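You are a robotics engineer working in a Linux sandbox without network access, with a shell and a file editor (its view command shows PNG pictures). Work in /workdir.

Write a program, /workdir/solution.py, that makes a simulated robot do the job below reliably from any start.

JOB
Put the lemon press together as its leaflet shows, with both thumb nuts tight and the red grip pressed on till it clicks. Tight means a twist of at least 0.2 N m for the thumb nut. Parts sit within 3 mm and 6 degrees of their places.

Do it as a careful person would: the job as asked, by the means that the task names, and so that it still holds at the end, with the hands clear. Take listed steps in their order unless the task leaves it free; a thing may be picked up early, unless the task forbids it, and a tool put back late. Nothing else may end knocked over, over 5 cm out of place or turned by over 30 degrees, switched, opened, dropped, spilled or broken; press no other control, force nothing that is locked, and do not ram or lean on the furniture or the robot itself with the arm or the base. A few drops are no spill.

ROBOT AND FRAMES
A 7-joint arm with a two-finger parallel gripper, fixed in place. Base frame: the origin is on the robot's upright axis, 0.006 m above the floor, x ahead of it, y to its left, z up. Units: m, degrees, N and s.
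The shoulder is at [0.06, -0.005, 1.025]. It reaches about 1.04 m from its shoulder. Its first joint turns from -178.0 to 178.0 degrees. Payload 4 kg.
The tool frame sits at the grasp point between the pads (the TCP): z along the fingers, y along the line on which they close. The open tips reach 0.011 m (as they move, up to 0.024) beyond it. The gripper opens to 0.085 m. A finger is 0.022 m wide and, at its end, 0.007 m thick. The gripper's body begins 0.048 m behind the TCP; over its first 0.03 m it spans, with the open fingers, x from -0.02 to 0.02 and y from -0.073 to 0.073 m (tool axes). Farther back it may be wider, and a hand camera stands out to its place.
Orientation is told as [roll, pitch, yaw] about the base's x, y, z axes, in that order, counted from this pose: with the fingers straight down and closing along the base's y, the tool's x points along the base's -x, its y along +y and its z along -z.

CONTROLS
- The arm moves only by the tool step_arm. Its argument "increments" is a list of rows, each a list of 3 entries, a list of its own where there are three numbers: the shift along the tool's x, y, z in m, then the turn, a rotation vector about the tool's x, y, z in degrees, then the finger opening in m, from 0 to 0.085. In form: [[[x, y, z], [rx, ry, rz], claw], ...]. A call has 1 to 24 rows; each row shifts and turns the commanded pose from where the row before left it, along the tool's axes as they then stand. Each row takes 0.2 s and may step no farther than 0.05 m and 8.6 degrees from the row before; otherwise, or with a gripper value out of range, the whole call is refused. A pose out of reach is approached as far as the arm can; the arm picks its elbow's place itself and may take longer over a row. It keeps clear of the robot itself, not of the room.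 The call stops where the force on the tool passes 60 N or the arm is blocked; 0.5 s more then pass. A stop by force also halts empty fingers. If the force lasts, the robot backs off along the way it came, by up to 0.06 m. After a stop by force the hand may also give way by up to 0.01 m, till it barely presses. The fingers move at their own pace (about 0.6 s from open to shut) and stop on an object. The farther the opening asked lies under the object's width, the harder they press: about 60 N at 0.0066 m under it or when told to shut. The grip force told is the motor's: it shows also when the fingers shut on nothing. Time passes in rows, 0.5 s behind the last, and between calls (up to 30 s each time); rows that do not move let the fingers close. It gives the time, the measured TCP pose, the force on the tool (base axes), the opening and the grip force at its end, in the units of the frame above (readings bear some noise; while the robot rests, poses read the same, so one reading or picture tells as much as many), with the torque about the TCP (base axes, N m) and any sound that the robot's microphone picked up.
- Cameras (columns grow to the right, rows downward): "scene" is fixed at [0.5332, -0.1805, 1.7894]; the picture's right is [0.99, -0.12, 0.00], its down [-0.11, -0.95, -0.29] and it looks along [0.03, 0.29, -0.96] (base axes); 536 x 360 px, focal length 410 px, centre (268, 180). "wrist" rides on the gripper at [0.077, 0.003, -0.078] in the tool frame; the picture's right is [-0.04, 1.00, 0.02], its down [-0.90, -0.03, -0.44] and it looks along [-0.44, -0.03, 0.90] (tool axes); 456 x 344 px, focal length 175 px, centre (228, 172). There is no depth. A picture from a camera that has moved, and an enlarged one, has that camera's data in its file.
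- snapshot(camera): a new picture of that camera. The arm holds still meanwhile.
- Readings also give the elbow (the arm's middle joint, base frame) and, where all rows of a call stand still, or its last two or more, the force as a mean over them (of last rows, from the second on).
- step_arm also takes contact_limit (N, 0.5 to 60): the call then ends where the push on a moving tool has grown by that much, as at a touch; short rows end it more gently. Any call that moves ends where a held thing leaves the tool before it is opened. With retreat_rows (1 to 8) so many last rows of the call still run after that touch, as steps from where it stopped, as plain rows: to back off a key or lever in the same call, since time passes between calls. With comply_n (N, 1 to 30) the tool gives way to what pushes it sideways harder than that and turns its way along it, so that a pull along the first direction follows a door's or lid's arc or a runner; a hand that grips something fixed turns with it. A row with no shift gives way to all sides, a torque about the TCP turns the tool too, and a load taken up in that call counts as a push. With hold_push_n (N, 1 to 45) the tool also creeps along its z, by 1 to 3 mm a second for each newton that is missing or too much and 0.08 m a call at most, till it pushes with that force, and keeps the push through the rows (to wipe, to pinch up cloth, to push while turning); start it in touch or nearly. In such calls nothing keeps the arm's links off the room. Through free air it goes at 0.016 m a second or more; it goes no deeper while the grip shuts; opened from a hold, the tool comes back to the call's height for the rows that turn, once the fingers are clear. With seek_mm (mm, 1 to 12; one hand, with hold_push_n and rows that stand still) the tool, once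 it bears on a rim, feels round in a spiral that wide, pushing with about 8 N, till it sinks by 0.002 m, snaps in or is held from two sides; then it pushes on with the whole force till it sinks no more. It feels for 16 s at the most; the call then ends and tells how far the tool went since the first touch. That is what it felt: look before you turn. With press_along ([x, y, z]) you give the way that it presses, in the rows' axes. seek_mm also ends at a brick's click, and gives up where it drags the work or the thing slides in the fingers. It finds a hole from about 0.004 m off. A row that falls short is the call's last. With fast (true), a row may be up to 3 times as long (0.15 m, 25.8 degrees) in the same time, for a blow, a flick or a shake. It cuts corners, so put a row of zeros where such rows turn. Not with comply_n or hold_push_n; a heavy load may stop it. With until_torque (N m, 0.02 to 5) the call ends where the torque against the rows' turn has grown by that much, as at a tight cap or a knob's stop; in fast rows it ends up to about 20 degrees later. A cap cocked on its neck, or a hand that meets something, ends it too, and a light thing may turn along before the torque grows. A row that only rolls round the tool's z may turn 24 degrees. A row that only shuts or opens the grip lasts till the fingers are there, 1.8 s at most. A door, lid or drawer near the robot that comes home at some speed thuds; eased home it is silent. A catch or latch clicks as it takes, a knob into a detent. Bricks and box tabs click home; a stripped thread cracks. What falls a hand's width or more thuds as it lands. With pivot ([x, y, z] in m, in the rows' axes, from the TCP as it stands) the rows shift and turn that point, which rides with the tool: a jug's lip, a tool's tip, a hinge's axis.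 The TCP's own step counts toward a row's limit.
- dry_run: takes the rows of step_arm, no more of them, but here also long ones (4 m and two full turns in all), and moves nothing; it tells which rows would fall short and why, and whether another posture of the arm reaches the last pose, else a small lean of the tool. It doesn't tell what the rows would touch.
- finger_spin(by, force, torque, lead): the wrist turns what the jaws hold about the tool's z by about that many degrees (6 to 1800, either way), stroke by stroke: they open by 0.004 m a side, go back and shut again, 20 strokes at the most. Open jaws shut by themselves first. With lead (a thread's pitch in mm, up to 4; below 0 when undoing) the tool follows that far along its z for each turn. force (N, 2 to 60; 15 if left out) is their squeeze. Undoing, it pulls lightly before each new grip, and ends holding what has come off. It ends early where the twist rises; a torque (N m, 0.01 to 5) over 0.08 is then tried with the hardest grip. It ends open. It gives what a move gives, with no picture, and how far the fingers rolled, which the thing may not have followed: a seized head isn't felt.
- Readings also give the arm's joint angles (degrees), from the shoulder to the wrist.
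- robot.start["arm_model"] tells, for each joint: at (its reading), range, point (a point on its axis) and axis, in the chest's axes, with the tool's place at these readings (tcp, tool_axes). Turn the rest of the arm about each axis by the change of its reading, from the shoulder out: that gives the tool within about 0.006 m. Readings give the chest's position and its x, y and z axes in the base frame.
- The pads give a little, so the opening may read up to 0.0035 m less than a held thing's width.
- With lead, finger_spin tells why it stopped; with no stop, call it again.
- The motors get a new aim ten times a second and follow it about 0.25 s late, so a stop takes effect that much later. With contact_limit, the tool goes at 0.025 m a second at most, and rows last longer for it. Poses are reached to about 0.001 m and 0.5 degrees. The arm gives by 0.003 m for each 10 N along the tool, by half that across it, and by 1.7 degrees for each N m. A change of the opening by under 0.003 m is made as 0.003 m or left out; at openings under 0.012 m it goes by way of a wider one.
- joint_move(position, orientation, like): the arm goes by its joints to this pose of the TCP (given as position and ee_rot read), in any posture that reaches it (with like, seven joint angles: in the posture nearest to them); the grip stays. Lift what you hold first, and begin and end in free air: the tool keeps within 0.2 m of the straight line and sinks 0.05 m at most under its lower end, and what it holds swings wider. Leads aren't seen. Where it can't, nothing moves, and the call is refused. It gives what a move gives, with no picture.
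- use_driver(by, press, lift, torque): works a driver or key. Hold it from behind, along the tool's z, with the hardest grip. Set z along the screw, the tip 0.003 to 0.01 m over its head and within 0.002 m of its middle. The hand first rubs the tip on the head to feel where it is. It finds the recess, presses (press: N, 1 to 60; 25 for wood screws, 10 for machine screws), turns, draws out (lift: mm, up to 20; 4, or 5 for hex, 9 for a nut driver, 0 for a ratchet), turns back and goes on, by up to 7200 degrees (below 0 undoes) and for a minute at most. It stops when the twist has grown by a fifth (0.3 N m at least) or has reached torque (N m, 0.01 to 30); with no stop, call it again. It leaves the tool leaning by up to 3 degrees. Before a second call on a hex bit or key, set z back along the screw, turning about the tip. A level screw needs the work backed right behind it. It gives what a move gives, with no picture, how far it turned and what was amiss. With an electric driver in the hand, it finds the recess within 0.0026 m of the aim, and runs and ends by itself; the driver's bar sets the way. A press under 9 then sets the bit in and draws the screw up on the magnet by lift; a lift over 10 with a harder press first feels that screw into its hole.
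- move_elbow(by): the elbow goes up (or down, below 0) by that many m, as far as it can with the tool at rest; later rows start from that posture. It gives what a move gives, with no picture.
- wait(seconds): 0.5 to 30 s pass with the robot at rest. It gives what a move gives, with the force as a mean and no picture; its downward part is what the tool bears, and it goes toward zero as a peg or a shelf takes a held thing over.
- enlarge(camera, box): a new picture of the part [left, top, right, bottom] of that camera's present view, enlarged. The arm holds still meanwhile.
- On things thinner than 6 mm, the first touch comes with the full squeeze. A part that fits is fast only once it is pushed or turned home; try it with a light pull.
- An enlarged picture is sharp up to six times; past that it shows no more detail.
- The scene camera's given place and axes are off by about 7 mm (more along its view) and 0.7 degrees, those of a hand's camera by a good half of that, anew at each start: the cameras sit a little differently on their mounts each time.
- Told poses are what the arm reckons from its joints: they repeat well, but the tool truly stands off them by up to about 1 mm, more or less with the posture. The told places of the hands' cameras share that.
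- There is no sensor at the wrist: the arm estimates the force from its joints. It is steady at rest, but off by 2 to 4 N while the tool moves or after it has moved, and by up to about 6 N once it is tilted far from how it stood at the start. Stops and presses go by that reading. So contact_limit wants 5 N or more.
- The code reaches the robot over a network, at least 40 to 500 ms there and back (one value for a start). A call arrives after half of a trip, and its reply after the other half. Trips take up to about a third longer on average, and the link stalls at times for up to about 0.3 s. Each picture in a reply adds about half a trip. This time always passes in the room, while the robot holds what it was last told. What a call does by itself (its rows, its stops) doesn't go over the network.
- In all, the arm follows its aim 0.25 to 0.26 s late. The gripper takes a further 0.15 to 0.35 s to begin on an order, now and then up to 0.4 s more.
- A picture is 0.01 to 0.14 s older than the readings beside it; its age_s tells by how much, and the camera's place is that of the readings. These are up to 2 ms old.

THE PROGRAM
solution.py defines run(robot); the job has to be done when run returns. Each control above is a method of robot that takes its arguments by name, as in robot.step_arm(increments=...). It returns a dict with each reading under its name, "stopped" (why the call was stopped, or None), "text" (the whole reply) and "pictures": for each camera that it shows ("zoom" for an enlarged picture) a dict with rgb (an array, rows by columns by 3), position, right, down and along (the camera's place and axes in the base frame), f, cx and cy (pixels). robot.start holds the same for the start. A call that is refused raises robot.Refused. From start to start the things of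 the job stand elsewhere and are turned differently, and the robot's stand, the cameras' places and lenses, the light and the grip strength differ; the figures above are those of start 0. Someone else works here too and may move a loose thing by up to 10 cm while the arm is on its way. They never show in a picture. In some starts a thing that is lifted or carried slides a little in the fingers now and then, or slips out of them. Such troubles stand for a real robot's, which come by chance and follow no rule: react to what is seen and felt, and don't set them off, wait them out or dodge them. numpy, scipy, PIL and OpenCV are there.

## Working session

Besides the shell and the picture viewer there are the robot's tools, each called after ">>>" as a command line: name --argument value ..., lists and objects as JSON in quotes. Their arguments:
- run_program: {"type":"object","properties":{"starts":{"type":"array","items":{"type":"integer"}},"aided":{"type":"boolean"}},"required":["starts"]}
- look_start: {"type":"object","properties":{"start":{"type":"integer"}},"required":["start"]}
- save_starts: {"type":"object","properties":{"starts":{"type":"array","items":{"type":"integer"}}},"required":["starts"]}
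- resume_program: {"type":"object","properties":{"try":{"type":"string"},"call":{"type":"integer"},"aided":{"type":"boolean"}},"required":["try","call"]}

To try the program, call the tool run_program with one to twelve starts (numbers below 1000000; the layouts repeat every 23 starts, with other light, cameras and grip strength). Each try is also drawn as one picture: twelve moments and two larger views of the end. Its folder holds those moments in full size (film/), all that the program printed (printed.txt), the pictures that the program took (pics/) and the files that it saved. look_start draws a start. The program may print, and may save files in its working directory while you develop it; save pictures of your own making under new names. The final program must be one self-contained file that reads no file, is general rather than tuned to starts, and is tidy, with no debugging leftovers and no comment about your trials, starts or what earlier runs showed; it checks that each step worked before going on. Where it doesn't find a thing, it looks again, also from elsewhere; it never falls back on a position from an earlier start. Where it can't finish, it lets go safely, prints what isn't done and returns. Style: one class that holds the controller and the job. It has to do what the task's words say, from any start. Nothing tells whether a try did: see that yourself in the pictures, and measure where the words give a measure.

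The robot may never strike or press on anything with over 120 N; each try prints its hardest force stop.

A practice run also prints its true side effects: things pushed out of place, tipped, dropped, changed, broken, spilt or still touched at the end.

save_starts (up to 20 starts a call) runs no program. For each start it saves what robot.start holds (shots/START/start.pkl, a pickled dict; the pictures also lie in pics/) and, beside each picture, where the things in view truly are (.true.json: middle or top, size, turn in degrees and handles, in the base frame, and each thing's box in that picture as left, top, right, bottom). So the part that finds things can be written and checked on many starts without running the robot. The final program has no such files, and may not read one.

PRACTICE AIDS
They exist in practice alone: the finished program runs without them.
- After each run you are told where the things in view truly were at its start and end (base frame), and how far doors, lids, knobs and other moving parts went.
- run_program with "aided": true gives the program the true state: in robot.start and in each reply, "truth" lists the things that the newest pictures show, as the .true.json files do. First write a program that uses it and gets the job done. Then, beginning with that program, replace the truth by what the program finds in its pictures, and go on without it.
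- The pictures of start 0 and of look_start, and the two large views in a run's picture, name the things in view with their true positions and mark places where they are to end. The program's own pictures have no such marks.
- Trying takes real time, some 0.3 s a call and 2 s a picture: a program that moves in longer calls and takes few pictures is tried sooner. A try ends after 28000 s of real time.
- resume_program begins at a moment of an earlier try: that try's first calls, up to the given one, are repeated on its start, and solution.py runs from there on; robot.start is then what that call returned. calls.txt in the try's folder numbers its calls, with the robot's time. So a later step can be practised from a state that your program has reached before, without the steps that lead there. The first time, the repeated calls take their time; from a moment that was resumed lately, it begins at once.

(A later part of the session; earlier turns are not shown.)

View /workdir/pics/m.png

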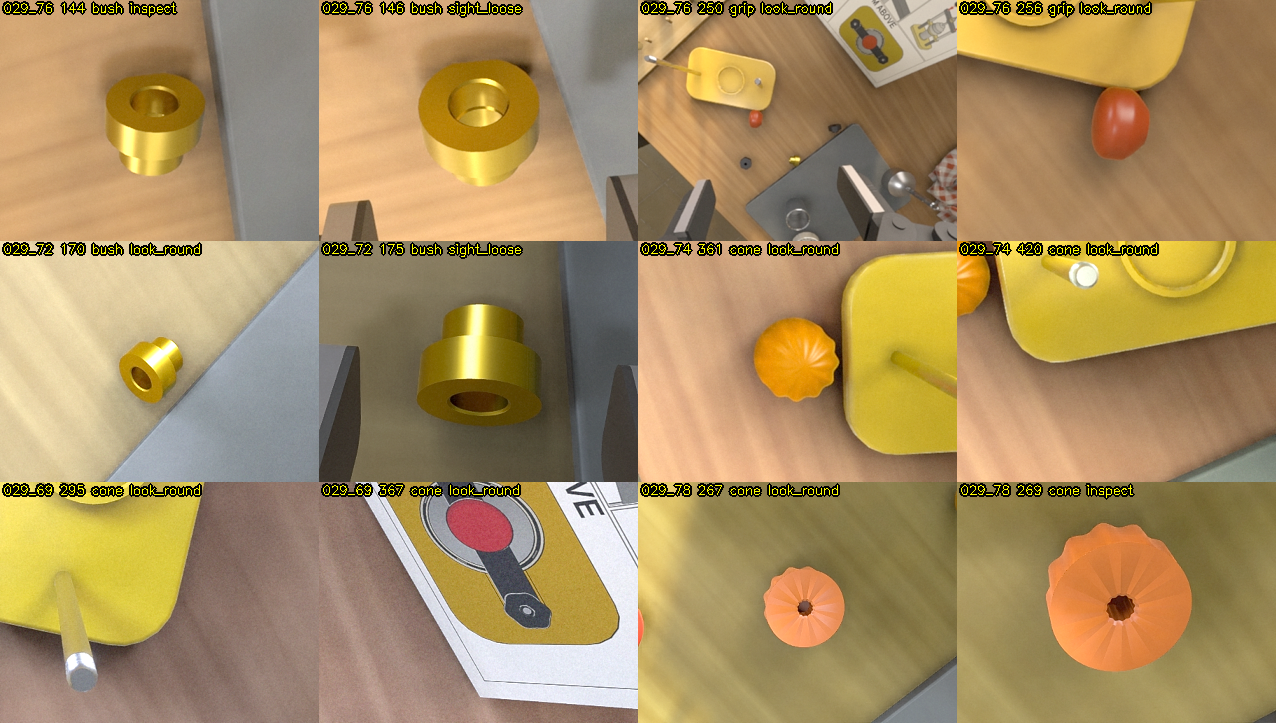

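```bash
cd /workdir; grep -m1 -B9 "nothing bears" /tmp/l78.txt | cut -c1-170;  grep -m1 -B5 "sleeve nothing bears" /tmp/l78.txt | cut -c1-170; echo; grep -m1 -B9 "stopped on its" /tmp/l80.txt | sed "s/'out of reach, approached as far as the arm can'//; s/(1 is at the shoulder)//" | cut -c1-220;
```

```text
#216 t380 lift<take n2 [357.3 -90.6 769. ] e[-0.3 0.1 0.3] 0.3 F[0 1 0] o26.8 g93 
#217 t381 lift<take n3 [357.5 -90.4 797.4] e[-0.1 0.3 0.7] 0.2 F[0 1 -1] o26.4 g93 
 sight_held.fit thumb nut p100 d=[-0.3 -0.1 -0.1] r=[0. 0. 0.1] lean 0 sup 0.63 weak 0.45 ev 29 vs truth [0.5 0.6 -3.7] tilt 180
 sight_held.best_fit thumb nut p100 d=[-0.3 -0.1 -0.1] r=[0. 0.2 0.3] lean 0 sup 0.63 weak 0.45 ev 29 vs truth [0.5 0.6 -3.6] tilt 180
!!!!! RECOVERED thumb nut vs truth [0.5 0.6 -3.7] tilt 180
#219 t387 travel<set_aside n24 [428.9 -246.4 820.4] e[0.2 0.7 0.3] 0.2 F[0 2 0] o26.4 g93 [-17 36 25 106 -22 43 -56] 
#220 t389 travel<set_aside n5 [438.4 -267.2 821.4] e[0.6 0.4 0.4] 0.5 F[1 2 0] o26.4 g93 [-14 39 32 102 -27 46 -75] 
#221 t391 descend<set_aside n7 [438. -266.7 791.5] e[-0.1 0.7 0.3] 0.2 F[1 1 1] o26.4 g92 
#222 t396 descend<set_aside n19 [438.8 -266.9 756.7] e[0.6 0.5 1.5] 0.2 F[1 -1 2] o26.4 g93 
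!!!!! thumb nut nothing bears it
!!!!! RECOVERED long sleeve vs truth [0.3 -1.9 -6.3] tilt 90
#807 t1424 travel<set_aside n6 [475.6 -260.2 831.5] e[0.2 0.1 0.5] 0.2 F[0 1 2] o13.7 g68 [4 42 35 101 0 39 -82] 
#808 t1427 descend<set_aside n7 [474.7 -260.6 801. ] e[-0.8 -0.3 -0.2] 0.1 F[1 1 2] o13.7 g68 
#809 t1431 descend<set_aside n19 [475.8 -260.5 766.7] e[0.4 -0.2 1.5] 0.4 F[1 2 6] o13.7 g67 
#810 t1432 descend<set_aside n1 [475.8 -260.2 765.6] e[0.3 0.1 2.1] 0.3 F[1 3 6] o13.7 g67 
!!!!! long sleeve nothing bears it

#92 t148 travel<look_round n18 [480.4 -297.9 912.5] e[223.4 118.9 -126.5] 76.3 F[2 0 -1] o84.8 g0 [-17 68 32 33 -2 118 40] {: 'row 1 (row 1: joint 6 at its end ; short by 0.01 m and 1.0 degrees)'}
#93 t149 rise<unwind n13 [480.3 -297.4 919.6] e[61. -27.2 -250.4] 0.7 F[2 1 -1] o84.8 g0 {: 'row 1 (row 1: joint 6 at its end ; short by 0.013 m and 0.0 degrees)'}
#94 t150 roll<unwind n1 [480.5 -297.4 919.3] e[0.2 -0. -0.3] 0.2 F[2 0 -2] o84.8 g0 T 0.0 w 21.2 
#95 t151 rise<unwind n13 [479.8 -297.8 926.2] e[58.8 -27. -243.8] 0.5 F[3 1 -2] o84.8 g0 {: 'row 1 (row 1: joint 6 at its end ; short by 0.013 m and 1.0 degrees)'}
#96 t152 roll<unwind n1 [480. -297.7 926.1] e[0.2 0.1 -0.1] 0.5 F[2 0 -1] o84.8 g0 T 0.16 w 10.9 
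#97 t153 rise<unwind n13 [480.4 -297.4 932.5] e[58.6 -25.8 -237.5] 0.8 F[3 1 0] o84.8 g0 {: 'row 1 (row 1: joint 6 at its end ; short by 0.012 m and 1.0 degrees)'}
#98 t154 roll<unwind n1 [480.5 -297.7 933. ] e[0.1 -0.3 0.5] 0.5 F[2 -1 0] o84.8 g0 T 0.1 w 6.0 
#99 t155 roll<unwind n1 [480.1 -297.8 932.5] e[-0.3 -0.4 -0. ] 0.4 F[2 0 -1] o84.8 g0 T 0.14 w -0.6 
#100 t156 travel<look_round n21 [481.3 -297.5 939.8] e[224.3 119.3 -99.2] 107.5 F[2 0 -2] o84.8 g0 [-16 65 35 35 -4 118 0] {: 'row 1 (row 1: joint 6 at its end ; short by 0.005 m and 1.0 degrees)'}
!!!!! the arm was stopped on its way
```

```bash
cd /workdir && wc -l src/*.py && cat src/50_arm.py
```

```text
  112 src/00_head.py
  164 src/10_shapes.py
  197 src/15_parts.py
  183 src/20_vision.py
  145 src/22_calibrate.py
  264 src/24_search.py
  156 src/30_hand.py
  270 src/50_arm.py
  157 src/55_find.py
  534 src/60_work.py
    2 src/90_run.py
 2184 total
# --------------------------------------------------------------------- job

class LemonPressJob:
    """Controller of the arm and its camera, and the assembly done with them.

    A RuntimeError is a setback, after which the step is tried again from how
    things then stand. A TimeoutError ends the job.
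    """

    def __init__(self, robot):
        self.robot = robot
        self.sounds = ""
        self.knocks = 0
        self.twists = []        # the wrist's readings while a nut is turned
        self.claw = OPEN        # the opening that the fingers are told to hold
        self.read(robot.start)
        self.aim = self.tool    # the pose that the arm is told to hold
        self.lens = dict(robot.start["pictures"]["wrist"], tool=self.tool,
                         opening=OPEN, load=[])
        self.set_mount(np.zeros(6))
        self.table = WORK_HEIGHTS[0]
        self.base = self.leaflet = self.spots = None
        self.loose, self.seated = [], []
        self.held = None        # its pose is told in the tool frame
        self.strayed = None     # a part that isn't where it last was
        self.misses = []        # all parts that weren't where they were thought
        self.empty = {name: [] for name in KINDS}   # spots searched in vain
        self.balked = []        # poses of the tool that failed in this step

    # ------------------------------------------------------------- the arm

    def read(self, reply):
        axes = Rotation.from_euler("xyz", reply["ee_rot"], degrees=True)
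        self.tool = frame(reply["position"], axes.as_matrix() @ DOWN)
        self.opening = reply["opening"]
        *_, twist, bend, self.wrist = reply["joint angles"]
        self.contorted = abs(twist) > 90 and bend < -30
        self.stopped = reply.get("stopped") or ""
        self.gripping = "left the tool" not in self.stopped and (
            reply["grasp_force"] > 4 or self.opening > self.claw + 2.5 * MM)
        self.sounds += reply.get("heard") or ""
        self.reply = reply

    def row_to(self, pose):
        """The row from the aim to a pose, as finely as the arm takes it."""
        row = inv(self.aim) @ pose
        shift, angles = row[:3, 3].round(4), np.degrees(rotvec(row[:3, :3])).round(2)
        self.aim = self.aim @ frame(shift, spin(np.radians(angles)))
        return [shift.tolist(), angles.tolist(), self.claw]

    def follow(self, poses, **how):
        """Runs one row for each pose; tells whether the arm got there."""
        for first in range(0, len(poses), 24):
            rows = [self.row_to(pose) for pose in poses[first:first + 24]]
            self.read(self.robot.step_arm(increments=rows, **how))
            short = (self.stopped or angle_between(self.aim, self.tool) > 4
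                     or np.linalg.norm((self.aim - self.tool)[:3, 3]) > 0.01)
            if short:
                self.aim = (at_height(self.aim, self.tool[2, 3])
                            if "contact_limit" in how else self.tool)
            if self.held and not self.gripping:
                self.strayed, self.held = self.in_hand()[0], None
                raise RuntimeError("it slipped out of the fingers")
            if "passed its limit" in self.stopped:
                self.knocks += 1
                if self.knocks > 1:
                    raise TimeoutError("the hand keeps meeting something unseen")
            if short:
                return False
        return True

    def move(self, goal, pace=0.045, **how):
        return self.follow(between(self.aim, goal, pace), **how)

    def trim(self):
        """In free air: takes what the tool stands off its aim into account."""
        error = inv(self.aim) @ self.tool
        gain = 0.5 if np.linalg.norm(error[:3, 3]) < 1.3 * MM else 0.85
        self.aim = self.aim @ frame(gain * error[:3, 3],
                                    spin(gain * rotvec(error[:3, :3])))

    def settle(self, goal, tolerance):
        """Brings the measured pose of the TCP, or of a held part, to the goal."""
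        point = self.held.pose if self.held else frame()
        for _ in range(4):
            self.move(goal, 0.01)
            error = ((self.tool - goal) @ point)[:3, 3]
            require(np.linalg.norm(error) < 4 * MM, "the hand is held back")
            if np.hypot(*error[:2]) < tolerance:
                break
            self.trim()

    def descend(self, by, pace, limit):
        """Goes straight down, unless it meets something; tells how far short."""
        goal = self.tool[2, 3] - by
        while by > 0.5 * MM:
            self.move(shifted(self.aim, -UP * by), pace, contact_limit=limit)
            short = self.tool[2, 3] - goal
            if short < 1.5 * MM:
                return short
            if self.tool[2, 3] - self.aim[2, 3] > 1.5 * MM:
                self.move(at_height(self.aim, self.tool[2, 3] - 0.5 * MM))
            if by - short < 2 * MM:
                return short
            by = short
        return 0

    def set_claw(self, opening):
        self.claw = float(np.clip(opening, 0, OPEN))
        self.follow([self.aim])

    def roll(self, by, pace=22, lead=0.0, **how):
        """Rolls the tool about its own axis, going along it by lead each turn."""
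        angles = np.linspace(0, by, int(abs(by) / pace) + 2)[1:]
        self.follow([self.aim @ frame(UP * lead * angle / 360, turn("z", angle))
                     for angle in angles], **how)

    def unwind(self):
        """Rises over all things and brings the joints well within their ranges."""
        for _ in range(3):
            self.rise(WORK_HEIGHTS[1] + 0.12)
            if self.tool[2, 3] < WORK_HEIGHTS[1] + 0.1:
                self.roll(self.wrist / 2)
        if self.tool[2, 3] > WORK_HEIGHTS[1] + 0.02:
            azimuth = bearing(wrist_of(self.tool))
            place = polar_pose(azimuth, 0.48, self.tool[2, 3], 0, 0)[:3, 3]
            with contextlib.suppress(self.robot.Refused):
                self.read(self.robot.joint_move(
                    position=place.tolist(), orientation=[0, 0, wrap(azimuth + 180)],
                    like=[azimuth, 25, 0, 55, 0, 100, 0]))
                self.aim = self.tool
        self.roll(self.wrist)

    # ---------------------------------------------------------- the camera

    def set_mount(self, mount):
        self.mount = mount
        self.sample_view = make_view(self.lens, mount)

    def view_from(self, tool):
        """The camera's data as they would be with the tool at this pose."""
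        return altered(carried(self.sample_view, tool), opening=self.opening,
                       load=self.in_hand(tool))

    def picture(self, points=None, zoom=6.0):
        """A picture from the hand, enlarged round the points that are given."""
        if points is None:
            picture = self.robot.snapshot(camera="wrist")["pictures"]["wrist"]
        else:
            pixels = project(self.view_from(self.tool), np.atleast_2d(points))[0]
            middle = np.array([self.lens["cx"], self.lens["cy"]])
            low, high = np.clip([pixels.min(0), pixels.max(0)], 0, 2 * middle)
            share = ((0.6 * (high - low) + 5) / middle).max()
            half = middle * np.clip(share, 1 / zoom, 0.95)
            spot = np.clip((low + high) / 2, half, 2 * middle - half)
            box = np.r_[spot - half, spot + half].tolist()
            reply = self.robot.enlarge(camera="wrist", box=box)
            picture = reply["pictures"]["zoom"]
        self.tool = (camera_pose(picture) @ inv(camera_pose(self.lens))
                     @ self.lens["tool"])
        return dict(picture, tool=self.tool, opening=self.opening,
                    load=self.in_hand())

    def view(self, points=None, zoom=6.0):
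        return make_view(self.picture(points, zoom), self.mount)

    # ------------------------------------------------------ keeping clear

    def press(self):
        return [self.base] + self.seated

    def in_hand(self, tool=None):
        """The held part, if any, as it stands in the base frame."""
        tool = self.tool if tool is None else tool
        return [altered(part, pose=tool @ part.pose)
                for part in [self.held] if part]

    def neighbours(self, part):
        return [thing for thing in self.press() + self.loose
                if thing is not part and apart(thing.pose, part.pose) < 0.2]

    def obstacles(self, but=None):
        things = self.press() + self.loose + [self.leaflet, self.strayed]
        return np.vstack([np.zeros((0, 3))] + [skin_of(thing) for thing in things
                                               if thing and thing is not but])

    def clear_height(self, pose, points, margin):
        """The least height of the TCP at which hand and load pass over all."""
        boxes = [BODY_BOXES, finger_boxes(self.opening), finger_boxes(self.claw)]
        if self.held:
            skin = skin_of(self.held)
            boxes.append([[skin.min(0), skin.max(0)]])
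        boxes = np.vstack(boxes)
        return pose[2, 3] + max(headroom(pose, boxes, points, margin),
                                self.table + PEG + margin - lowest(pose, boxes))

    def clear(self, pose, margin=0.014):
        """The nearest pose above this one that is in reach and in free air."""
        points = self.obstacles()
        for _ in range(3):
            height = self.clear_height(pose, points, margin)
            pose = within_reach(at_height(pose, height))
        return pose

    def way_to(self, goal):
        """Poses that lead up, over whatever is in the way, and down to the goal."""
        points = self.obstacles()
        way = [self.aim] + between(self.aim, goal, 0.02)
        margin = 0.025 if len(way) > 8 else 0.01
        for _ in range(2):
            need = [self.clear_height(pose, points, margin) for pose in way]
            need = np.max([need, np.r_[need[1:], 0], np.r_[0, need[:-1]]], 0)
            need = np.minimum(np.maximum.accumulate(need),
                              np.maximum.accumulate(need[::-1])[::-1])
            way = [within_reach(at_height(*pair)) for pair in zip(way, need)]
        poses = [self.aim]
        for pose in way + [goal]:
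            poses += between(poses[-1], pose, 0.02)
        return thinned(poses) + [goal] * STILL_ROWS

    def travel(self, goal):
        there = self.follow(self.way_to(goal))
        if self.contorted or not (there or self.stopped):   # a joint is at its end
            self.unwind()
            there = self.follow(self.way_to(goal))
        if not there:
            self.balked.append(goal)
            raise RuntimeError("the arm was stopped on its way")
        self.raise_elbow()
        self.trim()

    def raise_elbow(self):
        """Undoes the elbow's sinking to one side in the course of long moves."""
        top = SHOULDER + wrist_of(self.aim) - FOREARM * forearm_of(self.aim)
        sunk = top[2] - self.reply["elbow"][2]
        if sunk > 0.07:
            with contextlib.suppress(self.robot.Refused):
                self.robot.move_elbow(by=round(sunk - 0.01, 3))
                self.follow([self.aim])

    def rise(self, height=0.0):
        """Goes straight up to a height, and at least to above the press."""
        height = max(self.aim[2, 3], self.table + 0.28, height)
        self.follow([within_reach(pose) for pose in
                     between(self.aim, at_height(self.aim, height), 0.02)])
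        self.trim()

    def unease(self, pose, openings, points):
        """The cost of working at a pose; infinite where the hand has no room."""
        over_table = lowest(pose, BODY_BOXES) - self.table
        if over_table < BOARD + 3 * MM:
            return np.inf
        fingers = np.vstack([finger_boxes(opening) for opening in openings])
        slim = fingers[:, 1, 0] < 0.015
        shafts = fingers[slim] - [[0, 0, 0], [0, 0, 7 * MM]]
        room = clearances(pose, np.vstack(
            [fingers[slim], shafts, fingers[~slim], BODY_BOXES]), points) / MM
        tips, shaft, body = map(min, np.split(room, [slim.sum(), 2 * slim.sum()]))
        wrist = wrist_of(pose)
        forearm = frame(SHOULDER + wrist, spin(swing(UP, -forearm_of(pose))))
        if tips < 0.3 or body < 4 or clearances(forearm, FOREARM_BOX, points) < 0:
            return np.inf
        slant, heading = posture(pose)
        alike = sum((pose[:3, 1] @ other[:3, 1]) ** 6 for other in self.balked
                    if apart(pose, other) < 0.06)
        return (12 * np.exp(-shaft / 2.5) + 20 * np.exp(-body / 6) + 10 * alike
                + 3 * np.exp(-tips) + 4 * slant @ slant + 8 * (over_table < PEG)
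                + 0.1 * max(abs(heading - bearing(wrist)) - 110, 0)
                + 60 * max(np.linalg.norm(wrist) - 0.68, 0))
```

```bash
cd /workdir && cat src/00_head.py src/15_parts.py src/30_hand.py
```

```text
"""Assembles the lemon press in the order of its leaflet.

The hand camera is calibrated on a first survey of the table. Every part is
then found and measured by fitting the edges of its model to the pictures: on
the table, in the fingers, and once more in its seat.
"""
import contextlib
import functools
import itertools
from types import SimpleNamespace

import cv2
import numpy as np
from numpy.linalg import inv
from scipy.linalg import eigvalsh
from scipy.sparse import coo_matrix
from scipy.sparse.csgraph import connected_components
from scipy.spatial import cKDTree
from scipy.spatial.transform import Rotation

MM = 0.001
UP = np.array([0.0, 0.0, 1.0])
LEVEL = np.array([1.0, 1.0, 0.0])
WORK_HEIGHTS = (0.66, 1.05)     # the table and all on it are sought in between
TABLE_HEIGHTS = np.arange(0.68, 0.81, 0.008)
BOARD, RAIL, PEG = 0.0115, 0.019, 0.03      # their heights over the table
SEEN = 0.25     # the share of its edges that has to show of a thing
STILL_ROWS = 2  # let the arm come to rest after a fast move
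MOST_ACTIONS = 18   # takes, puts and checks that one step of the leaflet gets


def require(condition, setback):
    if not condition:
        raise RuntimeError(setback)


# ---------------------------------------------------------------- geometry

def unit(v):
    return v / (np.linalg.norm(v, axis=-1, keepdims=True) + 1e-12)


def wrap(degrees, period=360.0):
    return (degrees + period / 2) % period - period / 2


def turn(axis, degrees):
    """Rotation matrix about the axis 'x', 'y' or 'z'."""
    i, j = {"x": (1, 2), "y": (2, 0), "z": (0, 1)}[axis]
    cos, sin = np.cos(np.radians(degrees)), np.sin(np.radians(degrees))
    axes = np.eye(3)
    axes[i, i], axes[i, j], axes[j, i], axes[j, j] = cos, -sin, sin, cos
    return axes


def spin(vector):
    """Rotation matrix of a rotation vector in radians."""
    return Rotation.from_rotvec(vector).as_matrix()


def rotvec(axes):
    return Rotation.from_matrix(axes).as_rotvec()


def swing(a, b):
    """Rotation vector of the shortest turn of direction a onto b."""
    axis = np.cross(a, b)
    size = np.linalg.norm(axis)
    if size < 1e-9:
        axis = np.cross(a, np.roll(a, 1))
    return unit(axis) * np.arctan2(size, np.dot(a, b))


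def frame(position=(0, 0, 0), axes=None):
    pose = np.eye(4)
    pose[:3, 3] = position
    if axes is not None:
        pose[:3, :3] = axes
    return pose


def shifted(pose, by):
    return frame(pose[:3, 3] + by, pose[:3, :3])


def apply(pose, points):
    return np.asarray(points) @ pose[:3, :3].T + pose[:3, 3]


def at_height(pose, height):
    return shifted(pose, UP * (height - pose[2, 3]))


def apart(a, b):
    """Level distance between two poses."""
    return np.linalg.norm((a - b)[:2, 3])


def angle_between(a, b):
    return np.degrees(np.arccos(np.clip((np.sum(a[:3, :3] * b[:3, :3]) - 1) / 2,
                                        -1, 1)))


def lean(pose):
    """Degrees by which a pose's z axis stands off the vertical."""
    return np.degrees(np.arccos(np.clip(pose[2, 2], -1, 1)))


def bearing(v):
    return np.degrees(np.arctan2(v[1], v[0]))


# ------------------------------------------------------------------- parts
# Lengths are those of the drawing in mm; the real parts share one scale.

ROD_X, ROD_TOP = 68.0, 191.0
USUAL_SCALE = 0.96


def rod(x, foot):
    return turned([(0, foot, 0), (3.75, foot, 0), (3.75, 177.9, 0),
                   (3.93, 178, 1), (3.93, 188, 0), (2.85, ROD_TOP, 1),
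                   (0, ROD_TOP, 0)], x)


def base_plate():
    corners = [arc(x * 65.8, y * 26, 28.5, 90 * i, 90 * i + 90)
               for i, (x, y) in enumerate([(1, 1), (-1, 1), (-1, -1), (1, -1)])]
    ring = turned([(26.1, 18, 0.4), (30.7, 18, 0.4), (30.7, 23, 0.6),
                   (27.5, 23, 0.6)], outline=0.6)
    return joined(plate([np.vstack(corners)], 3, 16.3), ring)


def sleeve(radius, height, outline):
    return turned([(5.4, 0, 0.5), (radius, 0, outline), (radius, height, 1),
                   (5.4, height, 0.5), (4.35, height - 1.15, 1),
                   (4.35, 1.15, 1)], outline=outline)


def thumb_nut():
    angles = np.radians(np.arange(0, 360, 5.0))
    lobes = (14.39 + 0.62 * np.cos(6 * angles)) * [np.cos(angles), np.sin(angles)]
    hole = 4.56 * np.c_[np.cos(angles), -np.sin(angles)][::12]
    collar = turned([(0, 1.2, 0), (4.1, 1.2, 1), (5.3, 0, 0.7), (7.8, 0, 0.7),
                     (7.8, 5, 0.3), (0, 5, 0)], outline=0.5)
    return joined(plate([lobes.T, hole], 5, 16), collar)


def kind(solid, height, colour, **more):
    """A kind of part. Its looks repeat after period degrees, or it is round.
    It stands at one of its tilts, or lies at a fallen one."""
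    return SimpleNamespace(**{
        "solid": solid, "height": height * MM, "colour": colour, "count": 1,
        "period": 0, "tilts": (0,), "fallen": (), "rough": 0.2 * MM,
        "least_lean": 2, **more})


# hue and its spread in degrees, least and most saturation, most lightness
COLOURS = {"yellow": (48, 12, 0.4, 1, 9), "orange": (28, 8, 0.65, 1, 9),
           "red": (2, 8, 0.55, 1, 9), "brass": (40, 12, 0.5, 1, 9),
           "black": (0, 180, 0, 0.42, 0.62), "steel": (0, 180, 0, 0.6, 9),
           "white": (0, 180, 0, 0.4, 9)}
KINDS = {       # the largest first, as they are searched for
    "base": kind(joined(base_plate(), rod(-ROD_X, 18), rod(ROD_X, 18)),
                 ROD_TOP, "yellow", period=180),
    "ring bridge": kind(bar(ROD_X, 14, 38, 26, 4.55, 7.8), 8, "yellow",
                        period=180),
    "crossbar": kind(bar(ROD_X, 11.7, 18.75, 10.3, 4.65, 9.7), 10, "black",
                     period=180),
    "pip strainer": kind(
        turned([(0, 0, 0), (25, 0, 1), (25, 6, 0), (38.15, 6, 1),
                (39.15, 24, 1), (36.7, 24, 0.5), (35.2, 9.9, 0.2),
                (4, 9.9, 0.3), (4, 18.1, 0.3), (1.7, 21, 0.3), (0, 21, 0)]),
        24, "white", fallen=(180,)),
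    "domed plunger": kind(
        turned([(0, 0, 0), (33.6, 0, 0.2), (33.6, 25.8, 1), (19.1, 43.5, 0),
                (5.95, 45.2, 0.5), (5.95, 107.8, 1), (4.8, 109.1, 1),
                (3, 109.1, 0.3), (3, 117.5, 1), (1.4, 120, 1), (0, 120, 0)],
               outline=0.5), 120, "steel", fallen=(108,)),
    "steel beaker": kind(
        turned([(0, 0, 0), (24.9, 0, 0.2), (27.35, 50.3, 1), (26, 50.3, 1),
                (23.4, 1.7, 0.3), (0, 1.7, 0)], outline=0.2), 52, "steel",
        fallen=(87, 180)),
    "palm grip": kind(
        turned([(0, 10, 0), (3.4, 10, 0), (3.4, 0, 1), (10.8, 0, 1), (18.8, 8, 0),
                (21.1, 13, 0), (21.1, 19, 0), (20.3, 23.8, 0), (15.8, 27.9, 0),
                (8, 29.3, 0), (0, 30, 0)]), 30, "red", tilts=(0, 47),
        fallen=(90, 180), rough=0.3 * MM, least_lean=12),
    "reamer cone": kind(
        turned([(0, 0, 0), (22.2, 0, 1), (21.9, 8.2, 0), (21, 16.4, 0),
                (18.8, 24.6, 0), (12.7, 31.7, 0), (5.1, 35.8, 0),
                (0, 37.6, 0)]), 37.6, "orange", fallen=(95,), rough=0.5 * MM,
        least_lean=10),
    "guide bush": kind(
        turned([(6.55, 0, 0.5), (9.5, 0, 0.5), (9.5, 10, 0), (14, 10, 1),
                (14, 20, 1), (7, 20, 0.5), (6.55, 19.4, 1)]), 20, "brass",
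        fallen=(66, 90, 180)),
    "thumb nut": kind(thumb_nut(), 16, "black", count=2, period=60,
                      fallen=(90, 180)),
    "short sleeve": kind(sleeve(9.35, 60, 1), 60, "black", count=2,
                         fallen=(90,)),
    "long sleeve": kind(sleeve(8, 82, 0.25), 82, "steel", count=2,
                        fallen=(90,)),
}
REVERSIBLE = ("short sleeve", "long sleeve")
FASTENED = ("thumb nut", "palm grip")
ANY_PITCH = range(-70, 71, 10)


def hold(width, height, bite, **more):
    """How a part is held: its width there, and the point of its axis that
    lies by bite behind the finger tips. It may be let go by one of its drops
    above its seat, where a rod, peg or stem already guides it."""
    return SimpleNamespace(**{
        "width": width * MM, "height": height * MM, "bite": bite * MM,
        "pitches": range(-40, 51, 10), "squeeze": 7 * MM, "drops": (0,), **more})


HOLDS = {
    "steel beaker": hold(53.6, 46, 9, squeeze=4.5 * MM),
    "short sleeve": hold(18.7, 51, 8, pitches=ANY_PITCH, drops=(0, 30, 66)),
    "ring bridge": hold(76, 4, 6, pitches=range(-20, 31, 10)),
    "pip strainer": hold(78.2, 21, 9, squeeze=4.5 * MM),
    "reamer cone": hold(44, 9, 4, drops=(0, 3, 6)),
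    "domed plunger": hold(11.9, 88, 14, pitches=ANY_PITCH),
    "long sleeve": hold(16, 70, 11, pitches=ANY_PITCH),
    "crossbar": hold(37.8, 5, 6.5, pitches=range(-20, 31, 10)),
    "guide bush": hold(28, 16, 3.5, drops=(0, 2, 4, 6)),
    "thumb nut": hold(29, 11, 6, pitches=(0,), squeeze=9 * MM),
    "palm grip": hold(42, 16, 8)}


def step(name, side, entry, caught, foot, guides=()):
    """A step of the leaflet, by the heights of the part's foot: at entry it
    meets its guides (the rods, unless parts are named), below caught they hold
    it safely, and at foot it is home."""
    return SimpleNamespace(name=name, x=side * ROD_X * MM, entry=entry * MM,
                           caught=caught * MM, foot=foot * MM, guides=guides)


STEPS = [
    step("short sleeve", -1, ROD_TOP, 170, 18),
    step("short sleeve", 1, ROD_TOP, 170, 18),
    step("steel beaker", 0, 23, 20.5, 18, ["base"]),
    step("ring bridge", 0, ROD_TOP, 170, 78),
    step("pip strainer", 0, 86, 82.5, 80, ["ring bridge"]),
    step("reamer cone", 0, 101, 97.5, 90, ["pip strainer"]),
    step("domed plunger", 0, 104, 94, 90, ["pip strainer"]),
    step("long sleeve", -1, ROD_TOP, 170, 86),
    step("long sleeve", 1, ROD_TOP, 170, 86),
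    step("crossbar", 0, 199, 183, 168),
    step("guide bush", 0, 199, 175.5, 168, ["domed plunger", "crossbar"]),
    step("thumb nut", -1, ROD_TOP, 189, 178),
    step("thumb nut", 1, ROD_TOP, 189, 178),
    step("palm grip", 0, 210, 205, 199, ["domed plunger"])]
ROD_TIP = rod(0, 172)
FEELING = [turn("z", 137.5 * i) @ [0.65 * MM * np.sqrt(max(i - 1, 0)), 0, 0]
           for i in range(12)]      # a spiral of aims round a seat
THREAD_LEAD = 1.25 * MM
NUT_SEATED = 0.17   # N m of twist that tell that a nut has met the crossbar
NUT_TIGHT = 0.45    # 0.2 N m and room for the error of the wrist's reading
NUT_SLACK = 12 * MM
PORTION, MOST_PORTIONS = 12, 120    # a nut's last degrees are turned in portions


def make_thing(name, pose, scale):
    return SimpleNamespace(name=name, solid=KINDS[name].solid, pose=pose,
                           scale=scale, rough=KINDS[name].rough, aside=False)


def altered(thing, **changes):
    return SimpleNamespace(**{**vars(thing), **changes})


def to_world(thing, points):
    return apply(thing.pose, np.asarray(points) * thing.scale)


def to_local(thing, points):
    return apply(inv(thing.pose), points) / thing.scale


def skin_of(thing):
    return to_world(thing, thing.solid.skin[:, :3])


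def middle_of(thing):
    return to_world(thing, UP * KINDS[thing.name].height / 2)


def width_of(part):
    return HOLDS[part.name].width * part.scale


def resting_tilts(part):
    """The tilts at which a part may be set down: upright, as it lay, or turned
    up part of the way, from where it tips onto a face."""
    tilt = lean(part.pose)
    tilts = [] if part.name in REVERSIBLE else list(range(10, min(int(tilt), 111), 10))
    return [0] + [side * each for each in tilts + [tilt] if each > 8
                  for side in (1, -1)]


def swung(thing, axes, pivot=None):
    """The thing turned further by these axes, about a pivot or its middle."""
    pivot = middle_of(thing) if pivot is None else pivot
    return altered(thing, pose=frame(pivot - axes @ pivot, axes) @ thing.pose)


# -------------------------------------------------------------------- hand

def tip_reach(opening):
    """How far the finger tips stand beyond the TCP."""
    return np.sqrt(0.05715 ** 2 - (opening / 2 - 0.0052) ** 2) - 0.0323


def finger_boxes(opening):
    """Low and high corners of boxes round the fingers, in the tool frame."""
    gap, tip = opening / 2 / MM, tip_reach(opening) / MM
    boxes = np.array([
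        [[-11, gap, tip - 38], [11, gap + 7.5, tip]],
        [[-11, gap + 6, tip - 45], [11, gap + 15, tip - 14]],
        [[-19, gap + 6, tip - 75], [19, gap + 32, tip - 38]]])
    mirrored = np.sort(boxes * [1, -1, 1], axis=1)
    return np.vstack([boxes, mirrored]) * MM


OPEN = 0.085
RELEASE = 5 * MM    # by this much the fingers open beyond a part to let it go
DOWN = np.diag([-1.0, 1.0, -1.0])
SHOULDER = np.array([0.06, -0.005, 1.025])
UPPER_ARM, FOREARM, WRIST_BACK = 0.4208, 0.3144, 0.3095
WRIST_RANGE = (0.245, 0.729)
WRIST_SWING = 125   # degrees of the last joint, either way, that a stroke uses
BODY_BOXES = MM * np.array([
    [[-20, -62, -95], [20, 62, -48]],       # knuckles
    [[-38, -26, -145], [38, 26, -80]],      # round housing, as a cross
    [[-26, -38, -145], [26, 38, -80]],
    [[-62, -19, -130], [-30, 19, -88]],     # plug
    [[30, -8, -110], [75, 8, -82]],         # camera bracket
    [[62, -19, -110], [104, 19, -70]],      # camera
    [[35, -48, -185], [74, 48, -140]],      # the arm's own sensor head
    [[-42, -42, -270], [42, 42, -140]],     # wrist
    [[-60, -60, -360], [60, 60, -260]]])
FOREARM_BOX = MM * np.array([[[-50, -50, -50], [50, 50, 250]]])


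def hand_axes(heading, pitch=0.0):
    """Tool axes with the camera toward heading; pitch swings it over the TCP."""
    return turn("z", heading + 180) @ DOWN @ turn("y", pitch)


def wrist_of(pose):
    """Place of the wrist's centre, from the shoulder."""
    return pose[:3, 3] - WRIST_BACK * pose[:3, 2] - SHOULDER


def posture(pose):
    """A tool pose's slant as a rotation vector, and its camera's heading.

    The heading lies within half a turn of the arm's own, as the last joint does.
    """
    slant = swing(-UP, pose[:3, 2])
    arm = bearing(wrist_of(pose))
    return slant, arm + wrap(bearing(spin(-slant) @ pose[:3, 0]) - arm)


def between(start, goal, pace=0.045):
    """Poses on the way to goal, each at most one row from the last."""
    (slant, heading), (end_slant, end_heading) = posture(start), posture(goal)
    way = goal[:3, 3] - start[:3, 3]
    degrees = (abs(end_heading - heading)
               + np.degrees(np.linalg.norm(end_slant - slant)))
    count = int(max(np.linalg.norm(way) / pace, degrees / 8.4)) + 1
    return [frame(start[:3, 3] + share * way,
                  spin(slant + share * (end_slant - slant))
                  @ hand_axes(heading + share * (end_heading - heading)))
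            for share in np.arange(1, count + 1) / count]


def thinned(poses):
    """The poses after the first, without those that one row can pass over."""
    kept = [poses[0]]
    for pose, after in zip(poses[1:], poses[2:]):
        here, row = inv(kept[-1]) @ pose, inv(kept[-1]) @ after
        if (np.linalg.norm(row[:3, 3]) > 0.042
                or angle_between(kept[-1], after) > 8.5
                or np.linalg.norm(np.cross(here[:3, 3], unit(row[:3, 3]))) > MM):
            kept.append(pose)
    return kept[1:] + poses[-1:]


def forearm_of(pose):
    """The way that the forearm points, with the elbow up."""
    wrist = wrist_of(pose)
    span = np.linalg.norm(wrist)
    cos = (span ** 2 + FOREARM ** 2 - UPPER_ARM ** 2) / (2 * span * FOREARM)
    under = unit(wrist * wrist[2] / span ** 2 - UP)
    return wrist / span * cos + under * np.sqrt(max(1 - cos ** 2, 0))


def in_reach(pose):
    wrist = wrist_of(pose)
    return (WRIST_RANGE[0] < np.linalg.norm(wrist) < WRIST_RANGE[1]
            and pose[2, 2] < -0.15 and forearm_of(pose) @ pose[:3, 2] > -0.38
            and abs(posture(pose)[1] - bearing(wrist)) < 160)


def within_reach(pose):
    """The pose, shifted level by as much as brings it within the arm's reach."""
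    wrist = wrist_of(pose)
    limits = np.sqrt(np.maximum(np.square(WRIST_RANGE) - wrist[2] ** 2, 0.04))
    out = np.linalg.norm(wrist[:2])
    return shifted(pose, unit(wrist * LEVEL) * (np.clip(out, *limits) - out))


def shadow(pose, boxes, points, margin):
    """How far near points lie outside each face of the space above each box.

    Gives that for the upright faces and the lower ones, and the latter's slopes.
    """
    sides = np.cross(pose[:3, :3].T, UP)
    sides = unit(sides[np.linalg.norm(sides, axis=1) > 0.01])
    under = -pose[:3, :3].T * np.copysign(1, pose[2, :3, None])
    normals = np.vstack([sides, -sides, under])
    faces = (boxes[..., None] * (normals @ pose[:3, :3]).T).max(1).sum(1)
    depth = normals @ points.T - normals @ pose[:3, 3:]
    near = (depth[:-3] < faces.max(0)[:-3, None] + margin).all(0)
    outside = np.subtract(depth.compress(near, 1)[:, None], faces.T[..., None],
                          order="C", dtype=np.float32)
    return outside[:-3].max(0), outside[-3:], abs(under[:, 2, None, None]) + 1e-9


def clearances(pose, boxes, points, most=0.03):
    """The room that each box has from the points on its way down to a pose."""
    points = points[points[:, 2] > lowest(pose, boxes) - most]
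    aside, below, _ = shadow(pose, boxes, points, most)
    return np.maximum(aside, below.max(0)).min(1, initial=most)


def headroom(pose, boxes, points, margin):
    """How far the boxes must rise to pass over the points by the margin."""
    points = points[points[:, 2] > lowest(pose, boxes) - margin]
    aside, below, slope = shadow(pose, boxes, points, margin)
    return ((margin - below) / slope).min(0)[aside < margin].max(initial=0)


def lowest(pose, boxes):
    return pose[2, 3] + (boxes * pose[2, :3]).min(1).sum(1).min()


def grasp_of(part, heading, pitch):
    """The tool's pose in the frame of a part that it holds."""
    how = HOLDS[part.name]
    axes = hand_axes(heading, pitch)
    ahead = [5.2 * MM * np.sin(np.radians(-2 * pitch)) * (how.bite < 7 * MM), 0,
             tip_reach(how.width * part.scale) - how.bite]
    return frame(UP * how.height * part.scale - axes @ ahead, axes)


def polar_pose(azimuth, radius, height, heading, pitch):
    place = SHOULDER * LEVEL + turn("z", azimuth) @ [radius, 0, height]
    return frame(place, hand_axes(azimuth + heading, pitch))
```

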